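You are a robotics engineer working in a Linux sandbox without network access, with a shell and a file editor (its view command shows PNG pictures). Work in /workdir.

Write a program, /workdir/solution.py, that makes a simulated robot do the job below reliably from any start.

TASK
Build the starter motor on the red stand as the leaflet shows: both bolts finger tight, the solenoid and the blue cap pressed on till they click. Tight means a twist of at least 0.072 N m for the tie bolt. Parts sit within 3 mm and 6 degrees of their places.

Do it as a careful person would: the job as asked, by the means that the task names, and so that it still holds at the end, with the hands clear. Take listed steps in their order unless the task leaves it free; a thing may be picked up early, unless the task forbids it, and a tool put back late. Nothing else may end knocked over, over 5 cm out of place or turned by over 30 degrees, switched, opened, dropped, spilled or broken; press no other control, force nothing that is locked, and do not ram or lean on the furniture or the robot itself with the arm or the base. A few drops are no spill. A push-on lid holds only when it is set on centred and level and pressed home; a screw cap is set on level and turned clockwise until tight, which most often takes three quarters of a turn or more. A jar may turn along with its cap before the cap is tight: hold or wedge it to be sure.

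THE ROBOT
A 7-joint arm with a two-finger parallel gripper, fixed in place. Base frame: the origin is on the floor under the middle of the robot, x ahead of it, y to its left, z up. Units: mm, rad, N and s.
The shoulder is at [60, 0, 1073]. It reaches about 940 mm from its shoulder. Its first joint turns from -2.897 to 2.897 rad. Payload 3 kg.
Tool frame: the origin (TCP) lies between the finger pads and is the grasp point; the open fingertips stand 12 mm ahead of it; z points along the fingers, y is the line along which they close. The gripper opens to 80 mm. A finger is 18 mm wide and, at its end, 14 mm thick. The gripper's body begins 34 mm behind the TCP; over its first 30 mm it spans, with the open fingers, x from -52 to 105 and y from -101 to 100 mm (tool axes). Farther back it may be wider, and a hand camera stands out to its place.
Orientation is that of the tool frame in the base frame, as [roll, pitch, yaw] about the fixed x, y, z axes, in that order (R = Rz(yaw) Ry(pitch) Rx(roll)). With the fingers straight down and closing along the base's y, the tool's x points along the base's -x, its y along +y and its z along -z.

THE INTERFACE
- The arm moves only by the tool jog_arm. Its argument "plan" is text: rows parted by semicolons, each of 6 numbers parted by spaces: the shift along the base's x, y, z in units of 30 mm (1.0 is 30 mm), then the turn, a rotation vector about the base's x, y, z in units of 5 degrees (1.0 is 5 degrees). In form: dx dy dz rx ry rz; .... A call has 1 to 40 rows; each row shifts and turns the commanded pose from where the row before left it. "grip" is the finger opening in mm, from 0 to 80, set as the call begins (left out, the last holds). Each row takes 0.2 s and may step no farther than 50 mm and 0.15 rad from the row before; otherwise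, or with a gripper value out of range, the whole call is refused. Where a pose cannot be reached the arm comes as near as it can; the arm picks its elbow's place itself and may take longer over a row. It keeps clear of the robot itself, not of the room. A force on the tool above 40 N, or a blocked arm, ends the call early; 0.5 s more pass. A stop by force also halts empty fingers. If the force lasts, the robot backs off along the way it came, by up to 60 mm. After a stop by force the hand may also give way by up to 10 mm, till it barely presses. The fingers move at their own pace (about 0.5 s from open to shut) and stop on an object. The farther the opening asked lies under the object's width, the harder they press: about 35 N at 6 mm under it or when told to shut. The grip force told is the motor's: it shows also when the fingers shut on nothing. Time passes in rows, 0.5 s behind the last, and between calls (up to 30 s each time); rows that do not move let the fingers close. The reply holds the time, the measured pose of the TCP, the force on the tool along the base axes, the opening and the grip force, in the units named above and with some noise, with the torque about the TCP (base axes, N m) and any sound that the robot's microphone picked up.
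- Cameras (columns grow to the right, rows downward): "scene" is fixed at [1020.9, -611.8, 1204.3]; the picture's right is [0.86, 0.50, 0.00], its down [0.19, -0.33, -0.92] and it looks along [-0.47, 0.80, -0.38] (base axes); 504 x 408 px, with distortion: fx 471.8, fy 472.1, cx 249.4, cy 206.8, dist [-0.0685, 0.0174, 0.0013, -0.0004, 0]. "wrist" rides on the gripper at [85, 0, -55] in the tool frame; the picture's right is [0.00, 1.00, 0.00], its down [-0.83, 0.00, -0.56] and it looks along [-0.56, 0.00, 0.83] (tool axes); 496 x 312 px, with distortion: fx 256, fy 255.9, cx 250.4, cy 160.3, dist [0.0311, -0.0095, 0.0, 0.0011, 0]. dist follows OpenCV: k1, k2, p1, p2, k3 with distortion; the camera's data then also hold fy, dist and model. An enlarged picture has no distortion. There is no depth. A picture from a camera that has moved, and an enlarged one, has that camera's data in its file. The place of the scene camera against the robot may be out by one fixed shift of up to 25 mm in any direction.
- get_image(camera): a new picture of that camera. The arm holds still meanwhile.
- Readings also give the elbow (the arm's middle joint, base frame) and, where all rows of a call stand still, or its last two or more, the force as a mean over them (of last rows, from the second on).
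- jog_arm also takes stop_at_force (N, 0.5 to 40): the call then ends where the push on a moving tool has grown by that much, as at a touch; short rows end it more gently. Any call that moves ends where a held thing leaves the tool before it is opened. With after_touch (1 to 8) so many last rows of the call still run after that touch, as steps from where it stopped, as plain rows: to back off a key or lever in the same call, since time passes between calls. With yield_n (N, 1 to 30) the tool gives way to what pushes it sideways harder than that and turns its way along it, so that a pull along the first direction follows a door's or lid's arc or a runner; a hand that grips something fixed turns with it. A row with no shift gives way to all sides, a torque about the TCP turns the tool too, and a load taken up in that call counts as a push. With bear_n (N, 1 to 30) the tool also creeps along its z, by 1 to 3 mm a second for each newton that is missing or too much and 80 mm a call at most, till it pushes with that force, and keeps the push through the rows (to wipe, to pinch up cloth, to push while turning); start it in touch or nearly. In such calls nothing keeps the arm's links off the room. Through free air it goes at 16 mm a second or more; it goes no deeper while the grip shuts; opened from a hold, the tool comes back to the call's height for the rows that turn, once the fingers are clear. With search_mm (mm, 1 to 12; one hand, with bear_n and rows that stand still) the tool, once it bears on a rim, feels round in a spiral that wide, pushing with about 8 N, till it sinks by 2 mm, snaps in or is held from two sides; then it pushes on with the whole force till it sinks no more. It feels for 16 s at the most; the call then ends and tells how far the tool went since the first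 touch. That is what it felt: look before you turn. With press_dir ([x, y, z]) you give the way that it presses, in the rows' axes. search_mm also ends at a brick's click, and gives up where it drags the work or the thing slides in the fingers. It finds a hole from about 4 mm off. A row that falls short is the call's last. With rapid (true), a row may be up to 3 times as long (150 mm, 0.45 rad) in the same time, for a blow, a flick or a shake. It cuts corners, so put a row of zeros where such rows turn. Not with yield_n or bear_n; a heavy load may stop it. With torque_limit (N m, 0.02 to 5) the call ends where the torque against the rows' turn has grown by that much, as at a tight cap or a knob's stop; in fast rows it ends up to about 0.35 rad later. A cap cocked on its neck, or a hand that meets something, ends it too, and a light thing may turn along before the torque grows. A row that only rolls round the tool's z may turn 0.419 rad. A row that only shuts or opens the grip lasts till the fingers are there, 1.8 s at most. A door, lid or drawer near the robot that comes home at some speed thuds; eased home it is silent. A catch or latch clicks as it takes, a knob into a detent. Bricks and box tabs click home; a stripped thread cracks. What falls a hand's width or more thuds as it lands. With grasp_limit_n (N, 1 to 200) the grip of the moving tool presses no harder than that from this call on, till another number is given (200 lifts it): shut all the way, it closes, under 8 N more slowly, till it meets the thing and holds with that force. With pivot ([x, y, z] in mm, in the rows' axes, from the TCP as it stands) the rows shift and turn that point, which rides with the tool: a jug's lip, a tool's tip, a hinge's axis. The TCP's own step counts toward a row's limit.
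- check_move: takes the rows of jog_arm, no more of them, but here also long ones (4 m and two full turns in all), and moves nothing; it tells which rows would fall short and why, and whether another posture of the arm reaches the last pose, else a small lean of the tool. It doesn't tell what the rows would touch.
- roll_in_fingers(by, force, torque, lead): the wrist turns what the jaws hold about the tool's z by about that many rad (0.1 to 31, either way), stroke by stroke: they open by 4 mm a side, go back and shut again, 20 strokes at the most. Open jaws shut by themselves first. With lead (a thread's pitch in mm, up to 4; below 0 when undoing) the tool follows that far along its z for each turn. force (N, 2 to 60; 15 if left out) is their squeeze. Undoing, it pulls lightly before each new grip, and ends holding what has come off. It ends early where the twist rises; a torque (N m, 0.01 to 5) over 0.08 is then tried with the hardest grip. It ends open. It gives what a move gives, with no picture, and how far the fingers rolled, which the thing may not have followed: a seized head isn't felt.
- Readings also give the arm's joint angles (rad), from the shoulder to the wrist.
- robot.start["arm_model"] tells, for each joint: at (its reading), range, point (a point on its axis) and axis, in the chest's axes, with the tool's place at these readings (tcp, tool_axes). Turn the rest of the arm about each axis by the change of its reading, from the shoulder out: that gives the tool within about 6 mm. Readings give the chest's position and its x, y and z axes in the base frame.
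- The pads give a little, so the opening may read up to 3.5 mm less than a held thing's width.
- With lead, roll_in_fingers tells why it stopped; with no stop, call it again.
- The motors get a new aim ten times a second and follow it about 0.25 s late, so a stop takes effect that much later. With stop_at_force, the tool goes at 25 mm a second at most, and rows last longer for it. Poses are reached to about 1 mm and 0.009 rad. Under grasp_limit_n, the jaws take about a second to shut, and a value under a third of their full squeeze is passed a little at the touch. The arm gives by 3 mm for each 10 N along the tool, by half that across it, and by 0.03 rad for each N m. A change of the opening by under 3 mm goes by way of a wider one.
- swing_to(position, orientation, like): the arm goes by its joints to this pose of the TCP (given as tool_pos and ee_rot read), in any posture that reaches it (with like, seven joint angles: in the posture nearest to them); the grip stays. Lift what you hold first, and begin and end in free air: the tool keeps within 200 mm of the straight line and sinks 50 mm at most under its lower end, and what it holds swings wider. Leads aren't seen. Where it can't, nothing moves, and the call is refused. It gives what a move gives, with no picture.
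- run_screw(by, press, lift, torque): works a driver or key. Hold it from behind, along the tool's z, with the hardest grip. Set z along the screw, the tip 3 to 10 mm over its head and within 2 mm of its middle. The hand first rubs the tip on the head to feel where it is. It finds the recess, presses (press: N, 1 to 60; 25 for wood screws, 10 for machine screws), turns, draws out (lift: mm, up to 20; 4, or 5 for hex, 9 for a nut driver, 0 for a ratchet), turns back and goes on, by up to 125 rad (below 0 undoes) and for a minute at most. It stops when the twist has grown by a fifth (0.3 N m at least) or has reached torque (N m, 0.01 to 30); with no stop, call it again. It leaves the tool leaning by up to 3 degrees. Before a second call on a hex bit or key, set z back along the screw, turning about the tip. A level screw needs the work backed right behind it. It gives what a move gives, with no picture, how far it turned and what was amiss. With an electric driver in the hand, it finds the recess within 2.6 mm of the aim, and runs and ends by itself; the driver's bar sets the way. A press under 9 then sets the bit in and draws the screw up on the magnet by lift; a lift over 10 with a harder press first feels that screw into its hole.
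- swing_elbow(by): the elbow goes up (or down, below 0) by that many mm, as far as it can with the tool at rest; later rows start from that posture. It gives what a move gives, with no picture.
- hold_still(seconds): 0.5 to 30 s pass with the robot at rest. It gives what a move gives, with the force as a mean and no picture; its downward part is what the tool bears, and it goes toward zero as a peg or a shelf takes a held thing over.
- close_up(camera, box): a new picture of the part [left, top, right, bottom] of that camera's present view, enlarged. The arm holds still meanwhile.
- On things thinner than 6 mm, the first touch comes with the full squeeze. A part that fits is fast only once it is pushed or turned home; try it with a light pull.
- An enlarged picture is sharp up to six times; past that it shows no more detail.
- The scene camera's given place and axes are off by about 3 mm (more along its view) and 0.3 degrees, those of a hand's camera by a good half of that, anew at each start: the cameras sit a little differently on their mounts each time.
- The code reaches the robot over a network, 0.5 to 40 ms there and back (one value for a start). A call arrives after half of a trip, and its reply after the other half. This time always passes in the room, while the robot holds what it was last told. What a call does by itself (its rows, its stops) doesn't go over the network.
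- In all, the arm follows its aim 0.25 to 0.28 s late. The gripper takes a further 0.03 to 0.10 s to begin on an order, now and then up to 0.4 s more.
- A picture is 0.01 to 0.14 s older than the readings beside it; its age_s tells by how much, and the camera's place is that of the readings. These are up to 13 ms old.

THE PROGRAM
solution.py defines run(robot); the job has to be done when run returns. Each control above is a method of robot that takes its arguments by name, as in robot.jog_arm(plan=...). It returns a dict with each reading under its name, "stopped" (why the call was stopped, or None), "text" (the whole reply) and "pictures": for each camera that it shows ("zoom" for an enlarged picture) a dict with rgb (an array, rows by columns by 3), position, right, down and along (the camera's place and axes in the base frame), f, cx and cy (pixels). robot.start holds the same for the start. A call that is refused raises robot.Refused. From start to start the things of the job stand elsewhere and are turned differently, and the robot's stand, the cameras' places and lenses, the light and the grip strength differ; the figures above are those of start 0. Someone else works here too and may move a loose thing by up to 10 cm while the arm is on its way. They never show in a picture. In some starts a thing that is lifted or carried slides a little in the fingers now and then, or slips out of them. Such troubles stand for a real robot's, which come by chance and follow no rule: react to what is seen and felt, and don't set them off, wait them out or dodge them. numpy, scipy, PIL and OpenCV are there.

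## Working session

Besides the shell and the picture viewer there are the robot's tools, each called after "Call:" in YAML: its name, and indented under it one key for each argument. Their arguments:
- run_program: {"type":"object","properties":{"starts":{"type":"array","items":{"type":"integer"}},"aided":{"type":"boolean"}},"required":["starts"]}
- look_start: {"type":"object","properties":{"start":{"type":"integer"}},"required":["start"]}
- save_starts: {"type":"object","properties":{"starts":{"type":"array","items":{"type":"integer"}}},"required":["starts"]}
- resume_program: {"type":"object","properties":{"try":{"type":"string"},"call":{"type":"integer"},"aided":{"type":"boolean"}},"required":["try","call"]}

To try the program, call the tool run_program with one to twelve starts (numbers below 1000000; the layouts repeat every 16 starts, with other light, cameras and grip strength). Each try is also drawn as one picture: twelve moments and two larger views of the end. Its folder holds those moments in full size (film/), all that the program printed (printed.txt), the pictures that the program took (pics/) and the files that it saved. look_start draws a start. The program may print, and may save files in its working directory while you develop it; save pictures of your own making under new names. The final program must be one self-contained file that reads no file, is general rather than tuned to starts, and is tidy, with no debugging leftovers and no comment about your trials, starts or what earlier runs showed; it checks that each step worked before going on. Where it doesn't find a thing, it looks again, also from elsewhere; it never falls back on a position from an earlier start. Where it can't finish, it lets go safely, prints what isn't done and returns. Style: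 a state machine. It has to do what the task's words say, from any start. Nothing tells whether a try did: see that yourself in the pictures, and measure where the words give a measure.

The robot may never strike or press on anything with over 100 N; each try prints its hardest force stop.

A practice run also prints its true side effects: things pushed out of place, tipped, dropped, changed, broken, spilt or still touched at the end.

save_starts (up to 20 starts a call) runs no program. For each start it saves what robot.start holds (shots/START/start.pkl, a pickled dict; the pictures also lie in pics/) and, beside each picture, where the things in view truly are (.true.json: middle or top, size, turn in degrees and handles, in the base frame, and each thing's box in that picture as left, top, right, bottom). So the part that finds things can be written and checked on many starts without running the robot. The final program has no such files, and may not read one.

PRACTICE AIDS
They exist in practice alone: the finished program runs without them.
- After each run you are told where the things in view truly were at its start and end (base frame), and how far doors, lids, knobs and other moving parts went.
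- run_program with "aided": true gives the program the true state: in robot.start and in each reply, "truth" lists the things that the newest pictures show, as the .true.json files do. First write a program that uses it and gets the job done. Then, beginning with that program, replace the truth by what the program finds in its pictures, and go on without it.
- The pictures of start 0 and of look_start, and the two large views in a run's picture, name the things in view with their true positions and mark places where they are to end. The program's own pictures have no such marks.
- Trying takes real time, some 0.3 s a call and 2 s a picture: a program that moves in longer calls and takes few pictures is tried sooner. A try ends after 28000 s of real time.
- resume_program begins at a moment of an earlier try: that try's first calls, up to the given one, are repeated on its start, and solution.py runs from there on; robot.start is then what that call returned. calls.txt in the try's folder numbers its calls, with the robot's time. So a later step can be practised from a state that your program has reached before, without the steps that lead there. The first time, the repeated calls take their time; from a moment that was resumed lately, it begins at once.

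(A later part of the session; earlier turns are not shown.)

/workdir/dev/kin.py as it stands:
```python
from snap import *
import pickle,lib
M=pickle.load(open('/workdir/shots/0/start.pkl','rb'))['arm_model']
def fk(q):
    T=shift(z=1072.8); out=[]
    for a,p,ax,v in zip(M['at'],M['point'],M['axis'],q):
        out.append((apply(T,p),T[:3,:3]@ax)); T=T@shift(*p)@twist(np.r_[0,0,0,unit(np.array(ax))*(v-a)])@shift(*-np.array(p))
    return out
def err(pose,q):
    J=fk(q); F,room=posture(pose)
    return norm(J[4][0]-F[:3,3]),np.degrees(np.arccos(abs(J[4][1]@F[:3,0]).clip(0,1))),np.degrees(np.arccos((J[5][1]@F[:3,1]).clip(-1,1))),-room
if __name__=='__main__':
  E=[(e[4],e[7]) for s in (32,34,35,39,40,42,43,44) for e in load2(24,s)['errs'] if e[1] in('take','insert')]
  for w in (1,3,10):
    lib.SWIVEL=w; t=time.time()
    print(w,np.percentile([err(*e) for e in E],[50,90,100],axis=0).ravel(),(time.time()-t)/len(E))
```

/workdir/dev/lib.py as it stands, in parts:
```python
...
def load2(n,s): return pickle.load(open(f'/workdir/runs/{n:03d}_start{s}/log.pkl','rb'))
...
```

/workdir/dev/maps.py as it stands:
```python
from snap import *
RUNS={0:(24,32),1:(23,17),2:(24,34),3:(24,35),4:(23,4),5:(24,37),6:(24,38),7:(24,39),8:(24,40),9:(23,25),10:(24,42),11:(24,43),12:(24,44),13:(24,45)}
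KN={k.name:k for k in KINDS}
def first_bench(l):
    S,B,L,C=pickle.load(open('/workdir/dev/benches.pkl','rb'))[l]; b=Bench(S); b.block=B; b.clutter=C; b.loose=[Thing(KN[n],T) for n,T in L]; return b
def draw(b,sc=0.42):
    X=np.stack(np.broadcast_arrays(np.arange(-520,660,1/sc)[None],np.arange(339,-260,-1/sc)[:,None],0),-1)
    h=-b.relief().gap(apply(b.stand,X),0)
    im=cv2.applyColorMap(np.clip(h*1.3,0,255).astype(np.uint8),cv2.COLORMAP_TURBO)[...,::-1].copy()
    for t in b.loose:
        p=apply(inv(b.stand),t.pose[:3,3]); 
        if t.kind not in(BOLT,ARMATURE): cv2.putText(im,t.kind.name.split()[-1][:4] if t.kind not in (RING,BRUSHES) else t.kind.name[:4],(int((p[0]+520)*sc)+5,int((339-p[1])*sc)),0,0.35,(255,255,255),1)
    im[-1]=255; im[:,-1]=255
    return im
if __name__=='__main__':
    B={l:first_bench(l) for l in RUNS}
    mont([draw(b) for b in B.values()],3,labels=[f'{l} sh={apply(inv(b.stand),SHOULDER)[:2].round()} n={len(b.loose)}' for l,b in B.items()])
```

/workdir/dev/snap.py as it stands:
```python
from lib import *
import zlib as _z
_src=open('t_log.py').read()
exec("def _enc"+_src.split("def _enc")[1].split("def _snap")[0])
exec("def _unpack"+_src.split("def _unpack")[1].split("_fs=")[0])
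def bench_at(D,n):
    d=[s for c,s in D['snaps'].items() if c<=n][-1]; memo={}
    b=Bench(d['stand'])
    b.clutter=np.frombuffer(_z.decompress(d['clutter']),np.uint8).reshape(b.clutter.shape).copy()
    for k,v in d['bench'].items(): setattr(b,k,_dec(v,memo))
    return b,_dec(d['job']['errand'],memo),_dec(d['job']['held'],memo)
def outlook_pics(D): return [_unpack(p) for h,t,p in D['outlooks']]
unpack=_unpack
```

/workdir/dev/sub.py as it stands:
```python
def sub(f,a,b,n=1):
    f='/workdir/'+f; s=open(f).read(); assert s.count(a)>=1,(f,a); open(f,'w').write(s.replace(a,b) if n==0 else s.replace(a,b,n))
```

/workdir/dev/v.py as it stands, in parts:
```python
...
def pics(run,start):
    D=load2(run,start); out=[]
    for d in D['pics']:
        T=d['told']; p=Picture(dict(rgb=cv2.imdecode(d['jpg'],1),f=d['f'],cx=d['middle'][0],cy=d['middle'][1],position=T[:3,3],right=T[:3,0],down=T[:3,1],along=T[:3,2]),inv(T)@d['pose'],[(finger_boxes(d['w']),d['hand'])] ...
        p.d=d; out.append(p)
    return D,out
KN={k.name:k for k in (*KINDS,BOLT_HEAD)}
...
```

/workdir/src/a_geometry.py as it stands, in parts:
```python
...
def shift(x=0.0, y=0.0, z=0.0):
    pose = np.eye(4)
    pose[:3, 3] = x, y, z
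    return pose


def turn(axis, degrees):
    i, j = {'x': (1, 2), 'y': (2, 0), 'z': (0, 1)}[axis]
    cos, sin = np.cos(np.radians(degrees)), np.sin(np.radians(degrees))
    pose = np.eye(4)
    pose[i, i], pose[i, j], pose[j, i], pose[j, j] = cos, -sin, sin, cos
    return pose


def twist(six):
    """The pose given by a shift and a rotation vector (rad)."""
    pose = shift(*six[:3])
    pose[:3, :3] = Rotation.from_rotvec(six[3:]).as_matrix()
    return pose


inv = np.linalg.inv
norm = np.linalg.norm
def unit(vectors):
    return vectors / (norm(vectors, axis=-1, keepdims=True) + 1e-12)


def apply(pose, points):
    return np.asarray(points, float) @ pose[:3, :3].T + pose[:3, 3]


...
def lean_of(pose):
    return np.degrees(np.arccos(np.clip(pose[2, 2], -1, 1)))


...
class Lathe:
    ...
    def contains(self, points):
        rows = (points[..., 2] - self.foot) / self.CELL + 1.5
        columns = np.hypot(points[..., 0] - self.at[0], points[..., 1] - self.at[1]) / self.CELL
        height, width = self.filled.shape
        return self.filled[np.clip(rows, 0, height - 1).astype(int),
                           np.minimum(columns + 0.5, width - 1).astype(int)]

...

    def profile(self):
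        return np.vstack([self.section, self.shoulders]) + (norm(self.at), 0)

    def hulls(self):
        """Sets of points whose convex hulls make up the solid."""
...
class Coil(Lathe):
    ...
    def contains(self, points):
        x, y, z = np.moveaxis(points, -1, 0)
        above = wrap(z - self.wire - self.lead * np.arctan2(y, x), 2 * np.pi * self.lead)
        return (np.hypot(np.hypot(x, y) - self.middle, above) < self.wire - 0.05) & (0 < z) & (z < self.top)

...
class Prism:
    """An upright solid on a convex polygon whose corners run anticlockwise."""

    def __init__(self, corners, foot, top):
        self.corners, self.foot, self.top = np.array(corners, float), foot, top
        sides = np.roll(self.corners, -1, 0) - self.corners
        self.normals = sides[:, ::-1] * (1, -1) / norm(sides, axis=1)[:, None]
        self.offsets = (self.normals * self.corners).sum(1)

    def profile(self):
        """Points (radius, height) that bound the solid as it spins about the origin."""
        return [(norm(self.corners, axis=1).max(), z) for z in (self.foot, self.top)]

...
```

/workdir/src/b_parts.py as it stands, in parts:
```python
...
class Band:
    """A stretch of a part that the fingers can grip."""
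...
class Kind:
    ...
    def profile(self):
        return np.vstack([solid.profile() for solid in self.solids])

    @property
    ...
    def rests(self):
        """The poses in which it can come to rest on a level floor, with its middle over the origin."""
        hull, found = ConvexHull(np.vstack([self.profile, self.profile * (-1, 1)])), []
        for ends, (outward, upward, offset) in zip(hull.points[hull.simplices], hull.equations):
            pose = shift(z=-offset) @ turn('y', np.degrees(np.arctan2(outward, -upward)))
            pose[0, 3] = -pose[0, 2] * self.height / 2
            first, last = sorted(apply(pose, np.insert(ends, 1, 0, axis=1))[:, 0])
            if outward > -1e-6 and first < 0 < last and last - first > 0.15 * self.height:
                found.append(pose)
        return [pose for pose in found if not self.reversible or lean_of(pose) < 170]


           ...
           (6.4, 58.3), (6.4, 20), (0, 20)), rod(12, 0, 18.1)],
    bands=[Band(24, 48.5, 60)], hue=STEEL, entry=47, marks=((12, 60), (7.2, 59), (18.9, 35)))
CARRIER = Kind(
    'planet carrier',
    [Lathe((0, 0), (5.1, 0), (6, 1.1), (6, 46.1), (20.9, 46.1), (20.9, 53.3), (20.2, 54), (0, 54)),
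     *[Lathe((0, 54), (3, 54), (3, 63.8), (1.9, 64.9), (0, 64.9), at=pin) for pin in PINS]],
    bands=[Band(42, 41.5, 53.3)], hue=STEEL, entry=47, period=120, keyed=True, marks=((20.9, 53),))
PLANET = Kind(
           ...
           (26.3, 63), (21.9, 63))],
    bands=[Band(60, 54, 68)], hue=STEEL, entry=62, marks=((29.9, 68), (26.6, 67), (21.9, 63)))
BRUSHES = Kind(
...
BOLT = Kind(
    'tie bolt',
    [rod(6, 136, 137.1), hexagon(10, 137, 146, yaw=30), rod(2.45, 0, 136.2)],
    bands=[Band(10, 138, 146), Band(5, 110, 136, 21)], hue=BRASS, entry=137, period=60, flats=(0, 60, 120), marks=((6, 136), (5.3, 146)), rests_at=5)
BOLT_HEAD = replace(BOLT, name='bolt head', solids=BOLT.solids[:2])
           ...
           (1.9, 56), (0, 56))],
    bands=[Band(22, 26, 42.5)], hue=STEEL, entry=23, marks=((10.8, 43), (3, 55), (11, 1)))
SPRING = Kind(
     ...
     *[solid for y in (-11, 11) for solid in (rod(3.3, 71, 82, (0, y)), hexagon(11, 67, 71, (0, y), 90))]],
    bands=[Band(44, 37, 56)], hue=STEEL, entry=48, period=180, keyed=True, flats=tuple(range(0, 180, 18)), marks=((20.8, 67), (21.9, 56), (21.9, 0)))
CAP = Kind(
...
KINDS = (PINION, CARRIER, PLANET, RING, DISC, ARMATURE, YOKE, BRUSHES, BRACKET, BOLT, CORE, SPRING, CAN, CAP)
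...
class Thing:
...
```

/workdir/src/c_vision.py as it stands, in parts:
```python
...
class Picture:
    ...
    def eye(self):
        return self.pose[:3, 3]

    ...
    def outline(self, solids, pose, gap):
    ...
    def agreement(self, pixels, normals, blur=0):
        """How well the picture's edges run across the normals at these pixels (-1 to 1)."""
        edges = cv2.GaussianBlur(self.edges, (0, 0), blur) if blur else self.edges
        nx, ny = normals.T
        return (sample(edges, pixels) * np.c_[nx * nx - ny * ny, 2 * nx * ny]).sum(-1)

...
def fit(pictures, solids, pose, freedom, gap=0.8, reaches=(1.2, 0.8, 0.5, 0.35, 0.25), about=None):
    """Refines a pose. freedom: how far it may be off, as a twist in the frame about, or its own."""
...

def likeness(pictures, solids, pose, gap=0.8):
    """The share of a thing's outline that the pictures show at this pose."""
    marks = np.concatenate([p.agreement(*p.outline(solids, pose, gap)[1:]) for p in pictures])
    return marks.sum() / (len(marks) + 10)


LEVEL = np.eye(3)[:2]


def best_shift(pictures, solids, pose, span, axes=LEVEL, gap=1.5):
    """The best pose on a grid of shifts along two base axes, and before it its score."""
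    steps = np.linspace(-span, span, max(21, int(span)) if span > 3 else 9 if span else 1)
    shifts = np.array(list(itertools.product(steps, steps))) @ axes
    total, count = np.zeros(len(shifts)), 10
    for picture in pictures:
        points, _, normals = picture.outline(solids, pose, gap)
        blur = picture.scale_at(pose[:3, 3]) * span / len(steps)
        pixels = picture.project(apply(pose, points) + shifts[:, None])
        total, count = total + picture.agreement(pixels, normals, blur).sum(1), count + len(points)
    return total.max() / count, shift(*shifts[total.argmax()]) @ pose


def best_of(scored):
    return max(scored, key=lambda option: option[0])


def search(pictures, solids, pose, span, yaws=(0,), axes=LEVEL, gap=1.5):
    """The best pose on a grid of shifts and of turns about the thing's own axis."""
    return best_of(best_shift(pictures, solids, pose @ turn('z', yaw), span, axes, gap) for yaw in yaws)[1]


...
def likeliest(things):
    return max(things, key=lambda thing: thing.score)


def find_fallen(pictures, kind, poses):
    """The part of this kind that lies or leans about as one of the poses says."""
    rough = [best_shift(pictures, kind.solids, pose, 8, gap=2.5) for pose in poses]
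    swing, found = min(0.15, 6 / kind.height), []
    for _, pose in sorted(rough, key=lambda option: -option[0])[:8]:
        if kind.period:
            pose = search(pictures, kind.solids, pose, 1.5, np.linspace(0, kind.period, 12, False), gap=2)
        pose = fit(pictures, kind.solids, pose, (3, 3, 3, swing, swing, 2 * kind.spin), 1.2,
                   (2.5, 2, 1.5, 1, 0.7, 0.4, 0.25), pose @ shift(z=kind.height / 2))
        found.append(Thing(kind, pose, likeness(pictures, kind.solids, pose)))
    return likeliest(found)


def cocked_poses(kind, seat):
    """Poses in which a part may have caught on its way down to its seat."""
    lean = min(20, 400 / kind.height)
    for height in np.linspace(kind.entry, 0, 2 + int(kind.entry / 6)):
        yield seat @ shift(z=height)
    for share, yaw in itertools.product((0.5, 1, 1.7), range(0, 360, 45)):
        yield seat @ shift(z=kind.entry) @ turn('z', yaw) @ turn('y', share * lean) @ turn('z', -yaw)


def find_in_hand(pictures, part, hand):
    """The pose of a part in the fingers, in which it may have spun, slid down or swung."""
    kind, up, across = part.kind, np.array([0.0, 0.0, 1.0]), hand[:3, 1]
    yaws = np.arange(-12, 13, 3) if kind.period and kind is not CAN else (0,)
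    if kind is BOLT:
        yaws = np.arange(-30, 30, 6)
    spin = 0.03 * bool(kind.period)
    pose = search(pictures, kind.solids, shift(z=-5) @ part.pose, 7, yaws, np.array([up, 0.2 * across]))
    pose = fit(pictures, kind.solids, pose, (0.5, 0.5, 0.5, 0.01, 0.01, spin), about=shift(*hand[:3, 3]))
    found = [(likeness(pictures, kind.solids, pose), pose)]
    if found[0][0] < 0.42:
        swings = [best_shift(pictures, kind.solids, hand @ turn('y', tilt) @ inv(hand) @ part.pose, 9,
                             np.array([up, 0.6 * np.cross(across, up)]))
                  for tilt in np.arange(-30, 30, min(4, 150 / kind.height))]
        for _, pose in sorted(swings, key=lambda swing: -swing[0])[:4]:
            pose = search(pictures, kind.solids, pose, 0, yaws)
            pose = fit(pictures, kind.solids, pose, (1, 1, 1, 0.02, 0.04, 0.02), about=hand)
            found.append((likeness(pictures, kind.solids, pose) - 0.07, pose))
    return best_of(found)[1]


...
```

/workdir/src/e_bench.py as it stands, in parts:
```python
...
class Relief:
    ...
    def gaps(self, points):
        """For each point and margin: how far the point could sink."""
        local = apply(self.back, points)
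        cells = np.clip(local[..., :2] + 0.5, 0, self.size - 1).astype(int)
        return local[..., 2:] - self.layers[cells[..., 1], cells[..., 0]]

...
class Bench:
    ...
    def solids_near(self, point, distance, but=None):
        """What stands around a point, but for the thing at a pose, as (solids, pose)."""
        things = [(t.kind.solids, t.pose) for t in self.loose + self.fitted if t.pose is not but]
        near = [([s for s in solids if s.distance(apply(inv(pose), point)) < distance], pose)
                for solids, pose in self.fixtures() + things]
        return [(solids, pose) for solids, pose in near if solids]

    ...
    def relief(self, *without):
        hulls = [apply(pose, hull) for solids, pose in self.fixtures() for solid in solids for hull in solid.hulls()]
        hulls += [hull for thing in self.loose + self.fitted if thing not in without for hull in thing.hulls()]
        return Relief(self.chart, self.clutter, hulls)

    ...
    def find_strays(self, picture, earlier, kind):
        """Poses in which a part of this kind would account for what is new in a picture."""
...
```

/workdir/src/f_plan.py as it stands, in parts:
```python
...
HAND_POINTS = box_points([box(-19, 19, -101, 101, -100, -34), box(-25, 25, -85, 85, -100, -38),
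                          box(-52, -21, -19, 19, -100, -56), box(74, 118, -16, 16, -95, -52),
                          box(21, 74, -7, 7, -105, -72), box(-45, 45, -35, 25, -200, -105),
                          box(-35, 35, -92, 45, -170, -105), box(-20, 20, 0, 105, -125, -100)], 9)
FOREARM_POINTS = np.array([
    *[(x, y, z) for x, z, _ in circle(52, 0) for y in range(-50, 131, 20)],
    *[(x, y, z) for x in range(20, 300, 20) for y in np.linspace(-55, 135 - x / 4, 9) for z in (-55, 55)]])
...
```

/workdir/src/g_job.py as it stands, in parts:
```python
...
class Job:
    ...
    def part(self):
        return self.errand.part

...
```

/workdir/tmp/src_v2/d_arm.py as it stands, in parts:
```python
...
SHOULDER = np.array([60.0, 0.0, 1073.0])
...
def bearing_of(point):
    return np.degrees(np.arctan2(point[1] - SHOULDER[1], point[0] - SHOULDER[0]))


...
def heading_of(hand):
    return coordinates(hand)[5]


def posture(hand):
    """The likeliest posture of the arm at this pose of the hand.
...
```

View /workdir/tmp/m.png

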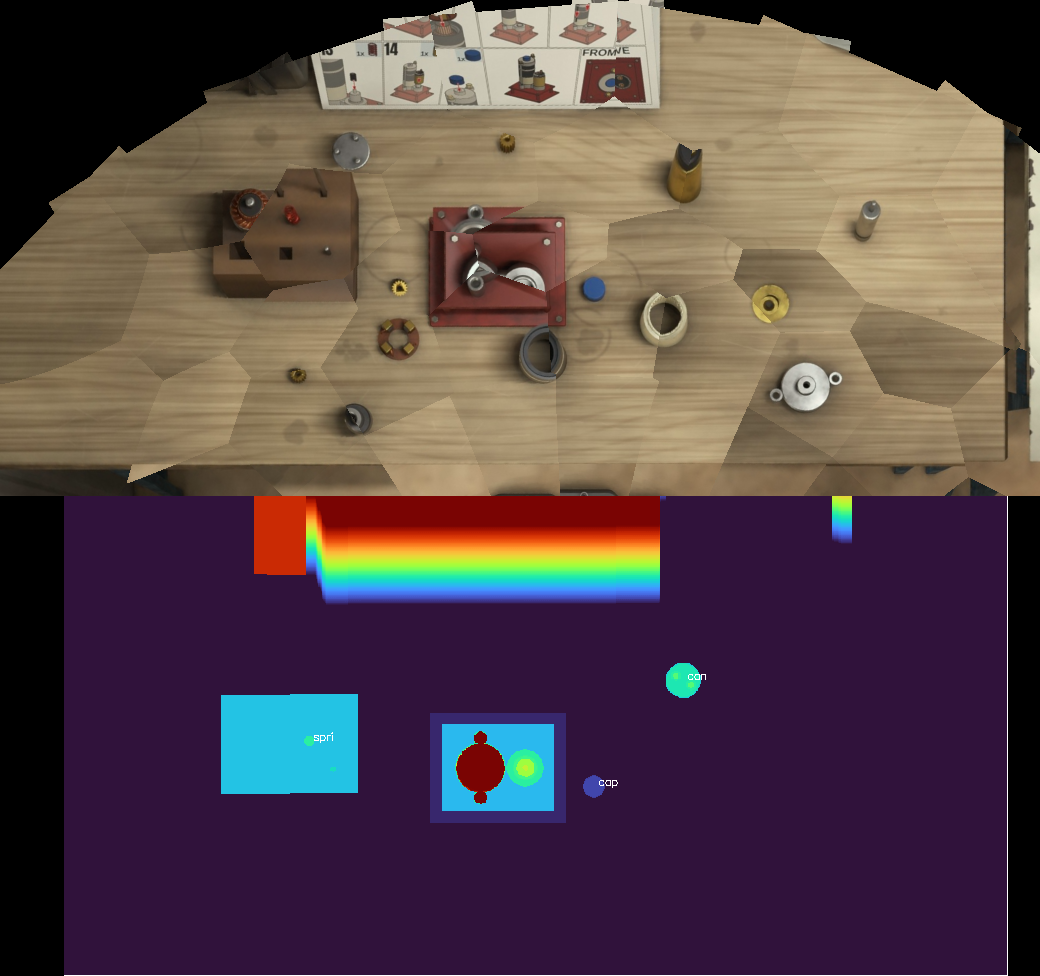

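```bash
cd /workdir/dev; cat > q.py <<'E'
from kin import *
D=load2(27,55); b,e,h=bench_at(D,473)
for E in D['errs']:
    if E[0] in (474,475):
        hand,q=E[4],E[7]; J=fk(q); print(q, err(hand,q))
        top=apply(b.stand,[(0,0,209),(0,37,208),(0,-37,208),(-30,0,198),(0,-30,198)])
        print('in hand frame',apply(inv(hand),top).round())
        F,_=posture(hand); print('in wrist frame',apply(inv(F),top).round())
        x=-unit(J[4][0]-J[3][0]); x=J[4][1]*np.sign(J[4][1]@x); y=J[5][1]; T=shift(*J[4][0]); T[:3,:3]=np.c_[x,y,np.cross(x,y)]
        print('true wrist frame',apply(inv(T),top).round())
        print('hand in true wrist frame',six(inv(T)@hand), apply(inv(T)@hand,[(0,0,-207),(0,0,-100)]))
        R=b.relief(e.part); print(R.gaps(apply(hand,HAND_POINTS)).min(0),R.gaps(apply(F,FOREARM_POINTS)).min(0),R.gaps(apply(T,FOREARM_POINTS)).min(0))
E
python3 q.py; ls ../runs/027_start55 ../runs/027_start55/film; grep -v "^ *#" ../runs/027_start55/printed.txt | tail -5
```

```text
[0.564, 1.279, 0.925, 1.176, -0.218, 1.049, -1.646] (np.float64(35.15328499169229), np.float64(22.09454945993735), np.float64(23.260111048906072), np.float64(-36.50818040360802))
in hand frame [[  62.  118. -205.]
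 [  74.   84. -214.]
 [  51.  152. -195.]
 [  48.  106. -179.]
 [  59.  145. -189.]]
in wrist frame [[ -12. -109.   -3.]
 [ -41. -105.  -25.]
 [  17. -115.   20.]
 [ -26.  -91.   20.]
 [   6. -120.   22.]]
true wrist frame [[ 21. -71.  14.]
 [ -4. -81. -11.]
 [ 46. -62.  40.]
 [ -1. -56.  31.]
 [ 37. -70.  42.]]
hand in true wrist frame [-179.12   -0.35  135.11   24.6   -22.82  -91.87] [[ -75.72   -0.28  -44.22]
 [-129.17   -0.31   48.48]]
[ 52.86  50.83  48.83  45.81  40.4   12.25 -11.06] [90.67 88.67 86.67 75.01 67.67 46.15 17.91] [ 32.66  30.66  14.1   10.1  -18.44 -28.16 -50.16]
[0.576, 1.3, 0.916, 1.157, -0.222, 1.038, -1.658] (np.float64(35.16519288389152), np.float64(21.111429140293875), np.float64(22.587985538354864), np.float64(-35.3877700380981))
in hand frame [[  55.  119. -215.]
 [  68.   86. -224.]
 [  44.  153. -205.]
 [  41.  107. -189.]
 [  53.  147. -199.]]
in wrist frame [[  -4. -104.  -11.]
 [ -33. -100.  -33.]
 [  24. -110.   13.]
 [ -19.  -86.   11.]
 [  13. -115.   14.]]
true wrist frame [[ 27. -65.   7.]
 [  1. -74. -18.]
 [ 51. -56.  33.]
 [  4. -50.  24.]
 [ 42. -64.  35.]]
hand in true wrist frame [-180.54    0.98  134.5    25.18  -23.11  -92.62] [[ -75.58    0.81  -43.92]
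 [-129.83    0.9    48.31]]
[ 41.24  39.24  37.15  34.06  28.79   1.07 -22.23] [78.68 76.68 74.68 71.68 55.68 38.56  7.54] [ 22.27  20.27  18.27  -0.32 -28.75 -38.83 -58.34]
../runs/027_start55:
calls.txt
film
film.png
log.pkl
log.txt
pics
printed.txt
solution.py

../runs/027_start55/film:
00_0s.png
01_42s.png
02_79s.png
03_140s.png
04_213s.png
05_312s.png
06_438s.png
07_616s.png
08_928s.png
09_1141s.png
10_1333s.png
11_1491s.png
The starter motor is built.
```

```bash
cd /workdir/dev; cat > q.py <<'E'
from kin import *
rows=[]
for s in (48,49,51,53,54,55,56,58,59,60,61,62):
    D=load2(27,s)
    for E in D['errs']:
        if E[1] in ('take','insert','locate','inspect','press','run_down','examine'):
            hand,q=E[4],E[7]; J=fk(q); F,room=posture(hand)
            d=apply(inv(F),J[4][0])
            w=J[4][0]; home=unit(SHOULDER-w); up=unit((0,0,1)-home*home[2]); side=np.cross(home,up); el=np.array(E[6])-w
            sw=np.degrees(np.arctan2(el@side,el@up)); psw=np.degrees(np.arctan2(F[:3,0]@side,F[:3,0]@up))
            rows.append((s,E[0],E[1],180-lean_of(hand),d[1],sw,psw,norm(SHOULDER-w),np.degrees(q[5]),np.degrees(q[4]),heading_of(hand)-bearing_of(hand[:3,3])))
A=np.array([r[3:] for r in rows])
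print(np.percentile(abs(A[:,1]),[50,90,99,100]),np.percentile(A[:,2],[0,1,10,50,90,99,100]),np.percentile(A[:,2]-A[:,3],[0,1,10,50,90,99,100]))
seen=set()
for r in sorted(rows,key=lambda r:-abs(r[4])):
    k=(r[0],r[1]//8)
    if k in seen: continue
    seen.add(k); print(r[:3],np.round(r[3:]))
    if len(seen)>22: break
E
python3 q.py
```

```text
[ 7.33 23.26 58.49 68.73] [-55.   -36.78 -13.74  -2.12   9.57  38.22 108.91] [-49.31 -32.08 -11.92  -1.94   7.83  35.31 109.88]
(62, 345, 'run_down') [  1.  69.  60. -11. 551.  75.  62. 222.]
(62, 226, 'take') [  0.  68.  32.   2. 396.  33.  73.  16.]
(62, 158, 'take') [ 10.  65.  21.   5. 473.  17.  60. -16.]
(48, 354, 'insert') [ 40. -64. -45. -10. 477.  25. -15.  62.]
(62, 206, 'take') [  0.  62.  46.   3. 469.  47.  72. -22.]
(55, 504, 'insert') [ 35. -62. -55.  -6. 557.  46. -28.  84.]
(62, 306, 'take') [  0.  60.  30.   2. 441.  34.  62. -56.]
(55, 480, 'insert') [ 40. -60. -40.  -4. 495.  17.  -1.  57.]
(62, 163, 'insert') [ 10.  59.  38.   7. 482.  39.  51. -55.]
(62, 192, 'insert') [  5.  57.  50.   5. 508.  58.  58.  59.]
(62, 188, 'insert') [  5.  57.  51.   5. 508.  60.  56.  58.]
(55, 502, 'insert') [ 35. -57. -55. -10. 555.  50. -26.  84.]
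(55, 516, 'locate') [ 30. -57. -50.  -6. 555.  51. -27.  83.]
(62, 84, 'locate') [  4.  54.  48.   4. 437.  61.  64. -84.]
(62, 219, 'locate') [  4.  53.  31.   3. 396.  42.  49.  16.]
(62, 298, 'locate') [  4.  50.  40.   4. 445.  54.  59. -57.]
(62, 232, 'insert') [  0.  48.  37.   4. 507.  52.  51.  22.]
(62, 138, 'take') [  0.  46.  22.   3. 484.  30.  46.  54.]
(62, 212, 'insert') [  0.  46.  33.   3. 504.  46.  49.  22.]
(58, 160, 'inspect') [  4. -45. -32.  -4. 468.  46. -47. 181.]
(62, 267, 'take') [  0.  45.  39.   3. 574.  52.  53.  16.]
(62, 144, 'insert') [  1.  44.  33.   3. 514.  47.  47.   4.]
(62, 114, 'take') [  0.  44.  16.   2. 401.  25.  43. -15.]
```

```bash
cd /workdir/dev; cat > q.py <<'E'
from kin import *
def show(s,rng):
    D=load2(27,s)
    for E in D['errs']:
        if E[0] in rng:
            hand,q=E[4],E[7]; J=fk(q); F,room=posture(hand)
            w=J[4][0]; home=unit(SHOULDER-w); up=unit((0,0,1)-home*home[2]); side=np.cross(home,up); el=np.array(E[6])-w
            sw=np.degrees(np.arctan2(el@side,el@up)); psw=np.degrees(np.arctan2(F[:3,0]@side,F[:3,0]@up))
            print(s,E[0],E[1],np.round(q,2),round(sw),round(psw),E[6][2])
show(55,range(467,481)); show(55,range(514,518)); show(62,list(range(80,88))+list(range(216,227)))
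print(M['range'])
E
python3 q.py; grep swing_elbow ../runs/027_start62/log.txt | head -5 | cut -c1-200
```

```text
55 467 inspect [ 0.18  0.71  0.78  1.68 -0.28  1.08 -1.95] -28 -2 1273.8
55 469 locate [ 1.06  0.99  0.33  1.   -0.25  1.25  0.56] -16 -4 1183.6
55 471 locate [ 1.06  0.99  0.33  1.   -0.25  1.25  0.56] -16 -4 1183.6
55 472 approach [ 0.56  1.26  0.93  1.18 -0.22  1.07 -1.63] -50 -10 1122.7
55 474 take [ 0.56  1.28  0.92  1.18 -0.22  1.05 -1.65] -51 -4 1115.6
55 475 take [ 0.58  1.3   0.92  1.16 -0.22  1.04 -1.66] -50 -6 1108.5
55 476 take [ 0.57  1.3   0.92  1.17 -0.22  1.03 -1.65] -51 -6 1109.6
55 477 carry [-0.21  0.86  1.07  2.01 -0.06  0.54 -1.41] -42 -7 1250.0
55 478 carry [-0.19  0.88  1.04  2.01 -0.07  0.51 -1.42] -42 -5 1244.0
55 480 insert [-0.17  0.83  1.01  2.1  -0.02  0.3  -1.28] -40 -4 1250.8
55 514 press [-0.22  0.99  1.17  1.86 -0.49  0.86 -1.29] -51 -8 1218.8
55 515 press [-0.24  0.96  1.2   1.86 -0.46  0.89 -1.29] -51 -6 1227.0
55 516 locate [-0.24  0.96  1.2   1.85 -0.46  0.89 -1.29] -50 -6 1229.0
55 517 locate [-0.12  0.78  0.91  1.96 -0.73  0.78 -0.9 ] -34 -4 1261.5
62 80 survey [-1.64 -0.35  2.34  1.84  0.49  0.48 -3.46] 15 4 1349.8
62 83 locate [-1.27 -0.65  1.71  2.26  1.02  0.91 -0.23] 37 4 1320.0
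62 84 locate [-1.36 -0.84  1.72  2.31  1.12  1.07  0.7 ] 48 4 1273.6
62 86 locate [-1.82 -0.25  2.23  2.39  0.45  0.66  1.11] 11 1 1364.7
62 87 approach [-1.87 -0.43  2.39  2.4   0.63  0.5   1.05] 16 2 1333.8
62 216 inspect [-1.99 -0.65  2.09  2.08  0.79  0.85 -0.89] 33 3 1298.8
62 217 inspect [-2.01 -0.55  2.15  2.04  0.51  0.87 -1.54] 26 5 1317.5
62 219 locate [-2.37 -0.59  1.93  2.46  0.86  0.74 -0.87] 31 3 1320.3
62 221 locate [-2.62 -0.35  2.16  2.49  0.52  0.59 -0.64] 16 2 1354.2
62 222 approach [-2.65 -0.58  2.28  2.5   1.09  0.48 -1.05] 25 2 1309.0
62 224 take [-2.66 -0.62  2.3   2.48  1.16  0.49 -1.1 ] 26 2 1297.0
62 225 take [-2.59 -0.72  2.24  2.46  1.28  0.57 -1.16] 32 2 1277.5
62 226 take [-2.58 -0.72  2.24  2.45  1.28  0.57 -1.16] 32 2 1277.5
[[-2.86234, 2.86234], [-1.72788, 1.72788], [-2.86234, 2.86234], [0.10472, 3.03687], [-2.86234, 2.86234], [-0.57596, 3.12414], [-3.64774, 2.07694]]
    #86 swing_elbow 1 {'by': 200} t=142.4 p=[514.2, 199.1, 892.2] F=[0.1, -0.1, -0.5] w=80.2 g=0.0 out of reach, approached as far as the arm can: row 1
    #107 swing_elbow 1 {'by': 200} t=188.1 p=[526.9, 115.7, 893.2] F=[-0.2, 0.2, -0.3] w=79.5 g=0.0 out of reach, approached as far as the arm can: row 1
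    #131 swing_elbow 1 {'by': 200} t=237.0 p=[568.1, 221.4, 841.9] F=[-0.5, -0.1, 0.6] w=79.7 g=0.1 out of reach, approached as far as the arm can: row 1
    #154 swing_elbow 1 {'by': 200} t=280.4 p=[552.8, 280.7, 842.1] F=[-0.2, 0.0, 0.6] w=79.7 g=0.0 out of reach, approached as far as the arm can: row 1
    #173 swing_elbow 1 {'by': 200} t=324.9 p=[756.6, 369.9, 843.0] F=[-0.2, -0.8, 1.3] w=80.0 g=0.1 out of reach, approached as far as the arm can: row 1
```

```bash
cd /workdir/dev; cat v.py; cat > q.py <<'E'
from maps import *
from v import pics
KN['bolt head']=BOLT_HEAD
def bal(P,solids,pose):
    out=[]
    for p in P:
        _,px,n=p.outline(solids,pose,0.8); a=p.agreement(px,n)
        out.append(np.linalg.eigvals(np.linalg.solve(n.T@n+5*np.eye(2),n.T@(n*a[:,None]))).real.min())
    return out
for run,ss in ((26,None),(27,None)):
  for d in sorted(glob.glob(f'/workdir/runs/{run:03d}_start*')):
    s=int(d.split('start')[1].split('_')[0]); 
    try: D=load2(run,s)
    except Exception: continue
    ns=sorted({p['n'] for p in D['pics'] if p['state']=='examine'})
    if not ns: continue
    PP=pics(run,s)
    for n in ns:
        idx=[i for i,p in enumerate(D['pics']) if p['n']==n and p['state']=='examine']; P=[PP[i] for i in idx]
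        fits=D['pics'][idx[0]]['fits']; k=KN[fits[0][0]]; b,_,_=bench_at(D,n-1)
        for p in P: p.screens+=b.solids_near(Thing(k,fits[0][1]).middle,130)
        sc,T=best_of((likeness(P,k.solids,T),T) for _,T in fits)
        print(run,s,n,idx,k.name,f'{sc:.2f}',np.round(bal(P,k.solids,T),2),round(lean_of(T)),apply(inv(b.stand),Thing(k,T).middle).round())
E
python3 q.py
```

```text
"""v.py RUN START pic numbers... [-r raw] : pictures with fitted outlines"""
from lib import *
def pics(run,start):
    D=load2(run,start); out=[]
    for d in D['pics']:
        T=d['told']; p=Picture(dict(rgb=cv2.imdecode(d['jpg'],1),f=d['f'],cx=d['middle'][0],cy=d['middle'][1],position=T[:3,3],right=T[:3,0],down=T[:3,1],along=T[:3,2]),inv(T)@d['pose'],[(finger_boxes(d['w']),d['hand'])] if d['hand'] is not None else [])
        p.d=d; out.append(p)
    return D,out
KN={k.name:k for k in (*KINDS,BOLT_HEAD)}
def sol(n): return KN[n].solids if n in KN else STAND
if __name__=='__main__':
    a=sys.argv[1:]; raw='-r' in a; big='-b' in a; a=[int(x) for x in a if x not in('-r','-b')]
    D,P=pics(a[0],a[1]); sel=a[2:]
    ims=[overlay(P[i],[] if raw else [(sol(n),T) for n,T in P[i].d['fits'][-1:]],2 if big else 1,gap=1.2) for i in sel]
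    mont(ims,min(len(ims),2 if big else 3 if len(ims)<10 else 4),labels=[f"{i} {P[i].d['state']}" for i in sel])Traceback (most recent call last):
  File "/workdir/dev/q.py", line 19, in <module>
    idx=[i for i,p in enumerate(D['pics']) if p['n']==n and p['state']=='examine']; P=[PP[i] for i in idx]
                                                                                       ~~^^^
IndexError: tuple index out of range
```

```bash
cd /workdir/dev; sed -i 's/PP=pics(run,s)/PP=pics(run,s)[1]/' q.py; python3 q.py
```

```text
26 15 180 [30, 31] planet gear 0.03 [-0.04 -0.06] 90 [178. 168.   9.]
26 15 187 [32, 33] planet gear 0.08 [0.07 0.07] 91 [-147.  171.    9.]
26 15 193 [34, 35] planet gear 0.02 [-0.03 -0.03] 91 [   8. -127.    9.]
26 15 199 [36, 37] planet gear 0.59 [0.59 0.47] 0 [-145.  166.    6.]
26 15 590 [116, 117] return spring 0.43 [0.16 0.17] 89 [36. 29. 56.]
26 15 596 [118, 119] return spring 0.16 [-0.12  0.07] 89 [-20. -27.  56.]
26 15 602 [120, 121] return spring 0.12 [0.   0.05] 90 [16. 18. 57.]
26 15 609 [122, 123] return spring 0.40 [0.09 0.04] 88 [35. 26. 56.]
26 15 616 [124, 125] return spring 0.09 [0.   0.01] 87 [234.   4.   6.]
26 15 622 [126, 127] return spring 0.17 [-0.13  0.09] 91 [-20. -28.  56.]
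26 15 628 [128, 129] return spring 0.02 [-0.01  0.01] 90 [-84.  71.   6.]
26 15 635 [130, 131] return spring 0.03 [-0.02  0.  ] 90 [   9. -103.    6.]
26 15 642 [132, 133] return spring 0.04 [-0.02 -0.  ] 90 [ -13. -109.    6.]
26 15 648 [134, 135] return spring 0.34 [0.14 0.1 ] 92 [32. 30. 56.]
26 15 657 [136, 137] return spring 0.07 [0.   0.02] 92 [222.   5.   6.]
26 15 663 [138, 139] return spring 0.05 [-0.01  0.  ] 92 [  33. -113.    6.]
26 15 673 [140, 141] return spring 0.01 [-0. -0.] 90 [ 130. -297.    6.]
26 15 680 [142, 143] return spring 0.17 [0.05 0.05] 84 [-56. -48.   5.]
26 34 217 [39, 40] bearing disc 0.81 [0.78 0.79] 0 [ 221. -119.    6.]
26 34 269 [52, 53] field yoke 0.76 [0.69 0.74] 0 [-30. 190.  34.]
27 48 173 [29, 30] planet gear 0.59 [0.51 0.53] 0 [-10. -10. 104.]
27 48 204 [37, 38] planet gear 0.61 [0.56 0.57] 0 [-11. -10. 104.]
27 48 425 [86, 87] tie bolt 0.28 [0.26 0.25] 89 [-315.   28.   56.]
27 48 429 [88, 89] tie bolt -0.13 [-0.18 -0.22] 89 [-203.  146.    4.]
27 48 433 [90, 91] tie bolt 0.16 [-0.04 -0.29] 88 [-43.  34.  55.]
27 48 437 [92, 93] tie bolt 0.28 [0.29 0.18] 89 [32. 57.  4.]
27 48 441 [94, 95] tie bolt 0.00 [ 0.04 -0.16] 88 [-332.   87.    4.]
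27 48 457 [96, 97] tie bolt -0.09 [-0.17 -0.11] 88 [-151.  168.    5.]
27 48 461 [98, 99] tie bolt 0.21 [ 0.   -0.09] 88 [-301.  306.    4.]
27 48 465 [100, 101] tie bolt 0.30 [0.27 0.12] 88 [-318.   35.   54.]
27 48 469 [102, 103] tie bolt 0.12 [ 0.12 -0.36] 88 [-95. 363.   4.]
27 48 473 [104, 105] tie bolt 0.19 [-0.09 -0.55] 88 [-64.  53.   4.]
27 48 478 [106, 107] tie bolt 0.16 [-0.03 -0.03] 88 [-63. -15.   4.]
27 48 482 [108, 109] tie bolt 0.21 [-0.38  0.  ] 89 [ 25. -23.   4.]
27 48 486 [110, 111] tie bolt 0.22 [-0.19 -0.1 ] 88 [-303.  226.    5.]
27 48 502 [112, 113] tie bolt 0.51 [-0.16 -0.39] 88 [-244.   97.    4.]
27 49 233 [39, 40] bearing disc 0.85 [0.81 0.81] 0 [ 50. 119.   6.]
27 51 225 [39, 40] bearing disc 0.84 [0.78 0.83] 0 [249.  42.   7.]
27 51 402 [77, 78] tie bolt 0.45 [-0.22 -0.38] 88 [-238.   95.   55.]
27 53 126 [15, 16] planet carrier 0.19 [ 0.24 -0.01] 179 [-113.  108.   32.]
27 53 130 [17, 18] planet carrier 0.21 [0.12 0.03] 178 [-113.  111.   32.]
27 53 134 [19, 20] planet carrier 0.13 [ 0.07 -0.13] 73 [-129.  131.   16.]
27 53 149 [21, 22] planet carrier 0.30 [0.13 0.21] 71 [-14.  22.  66.]
27 53 153 [23, 24] planet carrier 0.18 [ 0.1  -0.01] 180 [-116.  111.   32.]
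27 53 157 [25, 26] planet carrier 0.14 [-0.02 -0.07] 71 [-146.   90.   14.]
27 56 288 [56, 57] brush ring 0.64 [0.51 0.67] 1 [239. -96.   7.]
27 56 357 [70, 71] tie bolt 0.41 [-0.06 -0.04] 89 [72. 95.  5.]
27 59 334 [64, 65] brush ring 0.71 [0.66 0.66] 1 [  12. -109.    8.]
27 59 357 [68, 69] brush ring 0.71 [0.68 0.65] 0 [  15. -107.    8.]
27 59 381 [72, 73] brush ring 0.68 [0.62 0.64] 1 [  17. -101.    8.]
27 60 166 [25, 26] planet gear 0.43 [0.36 0.41] 0 [-185.  -85.    6.]
27 60 338 [62, 63] armature 0.22 [ 0.37 -0.07] 7 [ -8. -14. 177.]
27 60 354 [64, 65] armature 0.22 [-0.24 -0.41] 90 [-10.  23.  21.]
27 60 358 [66, 67] armature 0.65 [0.   0.02] 90 [12. 42. 21.]
27 61 148 [19, 20] planet gear 0.58 [0.55 0.5 ] 0 [-165.  -68.    6.]
27 61 355 [63, 64] rear bracket 0.60 [0.59 0.54] 1 [232.  34.  14.]
27 61 445 [81, 82] tie bolt 0.23 [-0.1  -0.36] 89 [19. 61. 55.]
27 61 449 [83, 84] tie bolt 0.17 [ 0.15 -0.  ] 89 [-74.  33.  55.]
27 61 453 [85, 86] tie bolt 0.78 [0.13 0.16] 89 [-240.   94.   54.]
```

```bash
cd /workdir/dev; python3 v.py 27 56 70 71 -b -r; cp ../tmp/m.png ../tmp/m1.png;  python3 v.py 27 53 15 16 -b -r; python3 -c "
import cv2,numpy as np
cv2.imwrite('../tmp/m.png',cv2.resize(np.vstack([cv2.imread('../tmp/m1.png'),cv2.imread('../tmp/m.png')]),None,fx=.6,fy=.6,interpolation=cv2.INTER_AREA))"
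```

```text
(no output)
```

View /workdir/tmp/m.png

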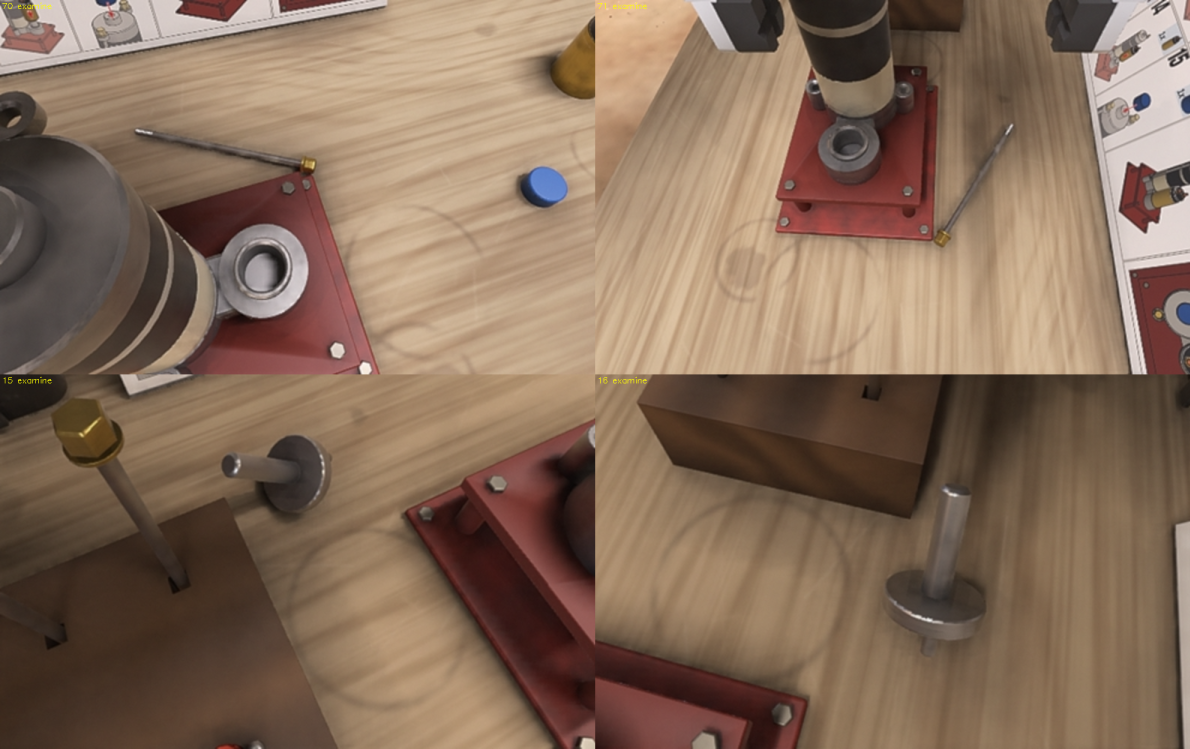

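```bash
cd /workdir; cp -r src tmp/src_v3; cd dev; cat > q.py <<'E'
from sub import sub
A,B,C='src/a_geometry.py','src/b_parts.py','src/c_vision.py'
sub(A,'''    def profile(self):
        return np.vstack([self.section, self.shoulders]) + (norm(self.at), 0)
''','''    def profile(self):
        """Points (radius, height) that bound the solid."""
        return np.vstack([self.section, self.shoulders])
''')
sub(A,'''    """An upright solid on a convex polygon whose corners run anticlockwise."""
''','''    """An upright solid on a convex polygon whose corners run anticlockwise."""
    at = np.zeros(2)
''')
sub(A,'''        """Points (radius, height) that bound the solid as it spins about the origin."""
''','')
sub(B,'''        return np.vstack([solid.profile() for solid in self.solids])
''','''        """Points (radius, height) that bound the part as it spins."""
        return np.vstack([solid.profile() + (norm(solid.at), 0) for solid in self.solids])
''')
sub(B,'''        hull, found = ConvexHull(np.vstack([self.profile, self.profile * (-1, 1)])), []
''','''        grid = np.mgrid[-30:31, -30:31, 0.5:self.height].reshape(3, -1).T
        centre = grid[np.any([solid.contains(grid) for solid in self.solids], 0)].mean(0)
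        # Pins prop it up in pairs, along a line that lies half as far out as they do.
        side = np.vstack([solid.profile() + (norm(solid.at) / 2, 0) for solid in self.solids])
        hull, found = ConvexHull(np.vstack([side, side * (-1, 1)])), []
''')
sub(B,"first < 0 < last and","first < apply(pose, centre)[0] < last and")
sub(B,"bands=[Band(42, 41.5, 53.3)]","bands=[Band(42, 41.5, 53.3), Band(12, 12, 40)]")
sub(B,"Band(5, 110, 136, 21)]","Band(5, 110, 136, 21), Band(5, 60, 100, 75)]")
sub(B,"bands=[Band(24, 48.5, 60)]","bands=[Band(24, 48.5, 60), Band(38, 16, 30)]")
sub(B,"bands=[Band(22, 26, 42.5)]","bands=[Band(22, 26, 42.5), Band(22, -4, 20)]")
sub(B,"bands=[Band(44, 37, 56)]","bands=[Band(44, 37, 56), Band(44, 0, 26)]")
sub(B,"bands=[Band(60, 54, 68)]","bands=[Band(60, 54, 68), Band(60, 6, 44)]")
sub(C,'''def likeness(pictures, solids, pose, gap=0.8):
    """The share of a thing's outline that the pictures show at this pose."""
    marks = np.concatenate([p.agreement(*p.outline(solids, pose, gap)[1:]) for p in pictures])
    return marks.sum() / (len(marks) + 10)
''','''def likeness(pictures, solids, pose, gap=0.8):
    """The share of a thing's outline that the pictures show at this pose."""
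    marks = np.concatenate([p.agreement(*p.outline(solids, pose, gap)[1:]) for p in pictures])
    return marks.sum() / (len(marks) + 10)


def balanced(normals):
    """The normals, stretched so that the edges of each direction weigh as much in all."""
    return normals @ inv(np.linalg.cholesky(normals.T @ normals + 5 * np.eye(2))).T * np.sqrt(len(normals) + 10)


def least_likeness(pictures, solids, pose):
    """The likeness of the edges in the direction that shows worst; one straight edge does not make a bolt."""
    total, count = 0, 0
    for picture in pictures:
        _, pixels, normals = picture.outline(solids, pose, 0.8)
        even = balanced(normals)
        total += np.linalg.eigvalsh(even.T * picture.agreement(pixels, normals) @ even)[0]
        count += len(normals) + 10
    return total / count
''')
sub(C,'''def best_shift(pictures, solids, pose, span, axes=LEVEL, gap=1.5):
    """The best pose on a grid of shifts along two base axes, and before it its score."""
    steps = np.linspace(-span, span, max(21, int(span)) if span > 3 else 9 if span else 1)
    shifts = np.array(list(itertools.product(steps, steps))) @ axes
''','''def best_shift(pictures, solids, pose, span, axes=LEVEL, gap=1.5):
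    """The best pose on a grid of shifts along the axes, and before it its score."""
    steps = np.linspace(-span, span, max(21, int(span)) if span > 3 else 9 if span else 1)
    shifts = np.array(list(itertools.product(steps, repeat=len(axes)))) @ axes
''')
sub(C,'''        total, count = total + picture.agreement(pixels, normals, blur).sum(1), count + len(points)
''','''        weights = (balanced(normals) ** 2).mean(1) if len(axes) == 1 else np.ones(len(points))
        total, count = total + picture.agreement(pixels, normals, blur) @ weights, count + len(points)
''')
s=open('/workdir/'+C).read()
i,j=s.index('def find_fallen'),s.index('def cocked_poses')
s=s[:i]+'''def find_fallen(pictures, kind, poses):
    """The part of this kind that lies or leans about as one of the poses says."""
    def refined(pose, *reaches):
        swing = min(0.15, 6 / kind.height)
        return fit(pictures, kind.solids, pose, (3, 3, 3, swing, swing, 2 * kind.spin), 1.2, reaches,
                   pose @ shift(z=kind.height / 2))

    rough, found = [best_shift(pictures, kind.solids, pose, 8 + kind.height / 12, gap=2.5) for pose in poses], []
    for _, pose in sorted(rough, key=lambda option: -option[0])[:8]:
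        pose = refined(pose, 2.5, 2, 1.5)
        middle = shift(*Thing(kind, pose).middle)
        end_for_end = middle @ turn('z', 180) @ inv(middle) @ pose
        if kind is BOLT:
            end_for_end = pose @ shift(z=kind.height) @ turn('x', 180)
        pose = best_of(best_shift(pictures, kind.solids, way, kind.height / 3, [way[:3, 2]], 0.8)
                       for way in (pose, end_for_end))[1]
        if kind.period:
            pose = search(pictures, kind.solids, pose, 1.5, np.linspace(0, kind.period, 12, False), gap=2)
        pose = refined(pose, 1.5, 1, 0.7, 0.4, 0.25)
        found.append(Thing(kind, pose, least_likeness(pictures, kind.solids, pose)))
    return likeliest(found)


def propped_poses(thing, eye):
    """Poses in which a lying thing, with one end propped up, would look much the same from the eye."""
    ends = apply(thing.pose, [(0, 0, 0), (0, 0, thing.kind.height)])
    step = 3 + 100 / thing.kind.height
    for (low, high), angle in itertools.product((ends, ends[::-1]), np.radians(np.arange(step, 65, step))):
        yield twist(np.r_[low, angle * unit(np.cross(high - low, eye - low))]) @ shift(*-low) @ thing.pose


'''+s[j:]
open('/workdir/'+C,'w').write(s)
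sub(C,'''        swings = [best_shift(pictures, kind.solids, hand @ turn('y', tilt) @ inv(hand) @ part.pose, 9,
                             np.array([up, 0.6 * np.cross(across, up)]))
                  for tilt in np.arange(-30, 30, min(4, 150 / kind.height))]
''','''        swings = [best_shift(pictures, kind.solids, shift(z=-slid) @ hand @ turn('y', tilt) @ inv(hand) @ part.pose, 9,
                             np.array([up, 0.6 * np.cross(across, up)]))
                  for tilt in np.arange(-30, 30, min(4, 150 / kind.height)) for slid in (2, 19)]
''')
E
python3 q.py; cat > q.py <<'E'
from maps import *
for k in KINDS: print(k.name,[(round(lean_of(r)),round(Thing(k,r).middle[2],1)) for r in k.rests])
from v import pics
for s,k,idx,n in ((56,BOLT,(70,71),357),(53,CARRIER,(15,16),126)):
    D,PP=pics(27,s); b,_,_=bench_at(D,n-1); O=outlook_pics(D); S=[]
    t=time.time()
    for c,p,i,name in D['scans']:
        if name==k.name and c<n: p=unpack(p); S+=[(x,p.eye) for x in b.find_strays(p,O[i],k)]
    S.sort(key=lambda x:-x[0].score); print(time.time()-t,[(round(x.score,2),round(lean_of(x.pose)),apply(inv(b.stand),x.middle).round()) for x,_ in S[:4]])
    lead=S[0][0]; near=[x for x in S if norm((x[0].middle-lead.middle)[:2])<15+k.height/3]
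    P=[PP[i] for i in idx]
    for p in P: p.screens+=b.solids_near(lead.middle,130)
    for poses in ([x.pose for x,_ in near],list(propped_poses(*S[0]))):
        t=time.time(); f=find_fallen(P,k,poses); print(len(poses),time.time()-t,f.score,lean_of(f.pose),apply(inv(b.stand),f.middle),f.middle)
E
python3 q.py
```

```text
pinion drive [(180, np.float64(30.0)), (90, np.float64(18.9)), (0, np.float64(30.0))]
planet carrier [(72, np.float64(15.6)), (180, np.float64(32.4)), (0, np.float64(32.4)), (136, np.float64(29.5))]
planet gear [(90, np.float64(9.3)), (0, np.float64(6.0))]
ring gear [(0, np.float64(22.4)), (180, np.float64(22.4)), (90, np.float64(30.0))]
bearing disc [(0, np.float64(6.5)), (180, np.float64(6.5))]
armature [(90, np.float64(20.9))]
field yoke [(0, np.float64(33.9)), (90, np.float64(29.9)), (180, np.float64(33.9))]Traceback (most recent call last):
  File "/workdir/dev/q.py", line 2, in <module>
    for k in KINDS: print(k.name,[(round(lean_of(r)),round(Thing(k,r).middle[2],1)) for r in k.rests])
                                                                                             ^^^^^^^
    val = self.func(instance)
  File "/workdir/src/b_parts.py", line 83, in rests
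    side = np.vstack([solid.profile() + (norm(solid.at) / 2, 0) for solid in self.solids])
                      ~~~~~~~~~~~~~~~~^~~~~~~~~~~~~~~~~~~~~~~~~
TypeError: can only concatenate list (not "tuple") to list
```

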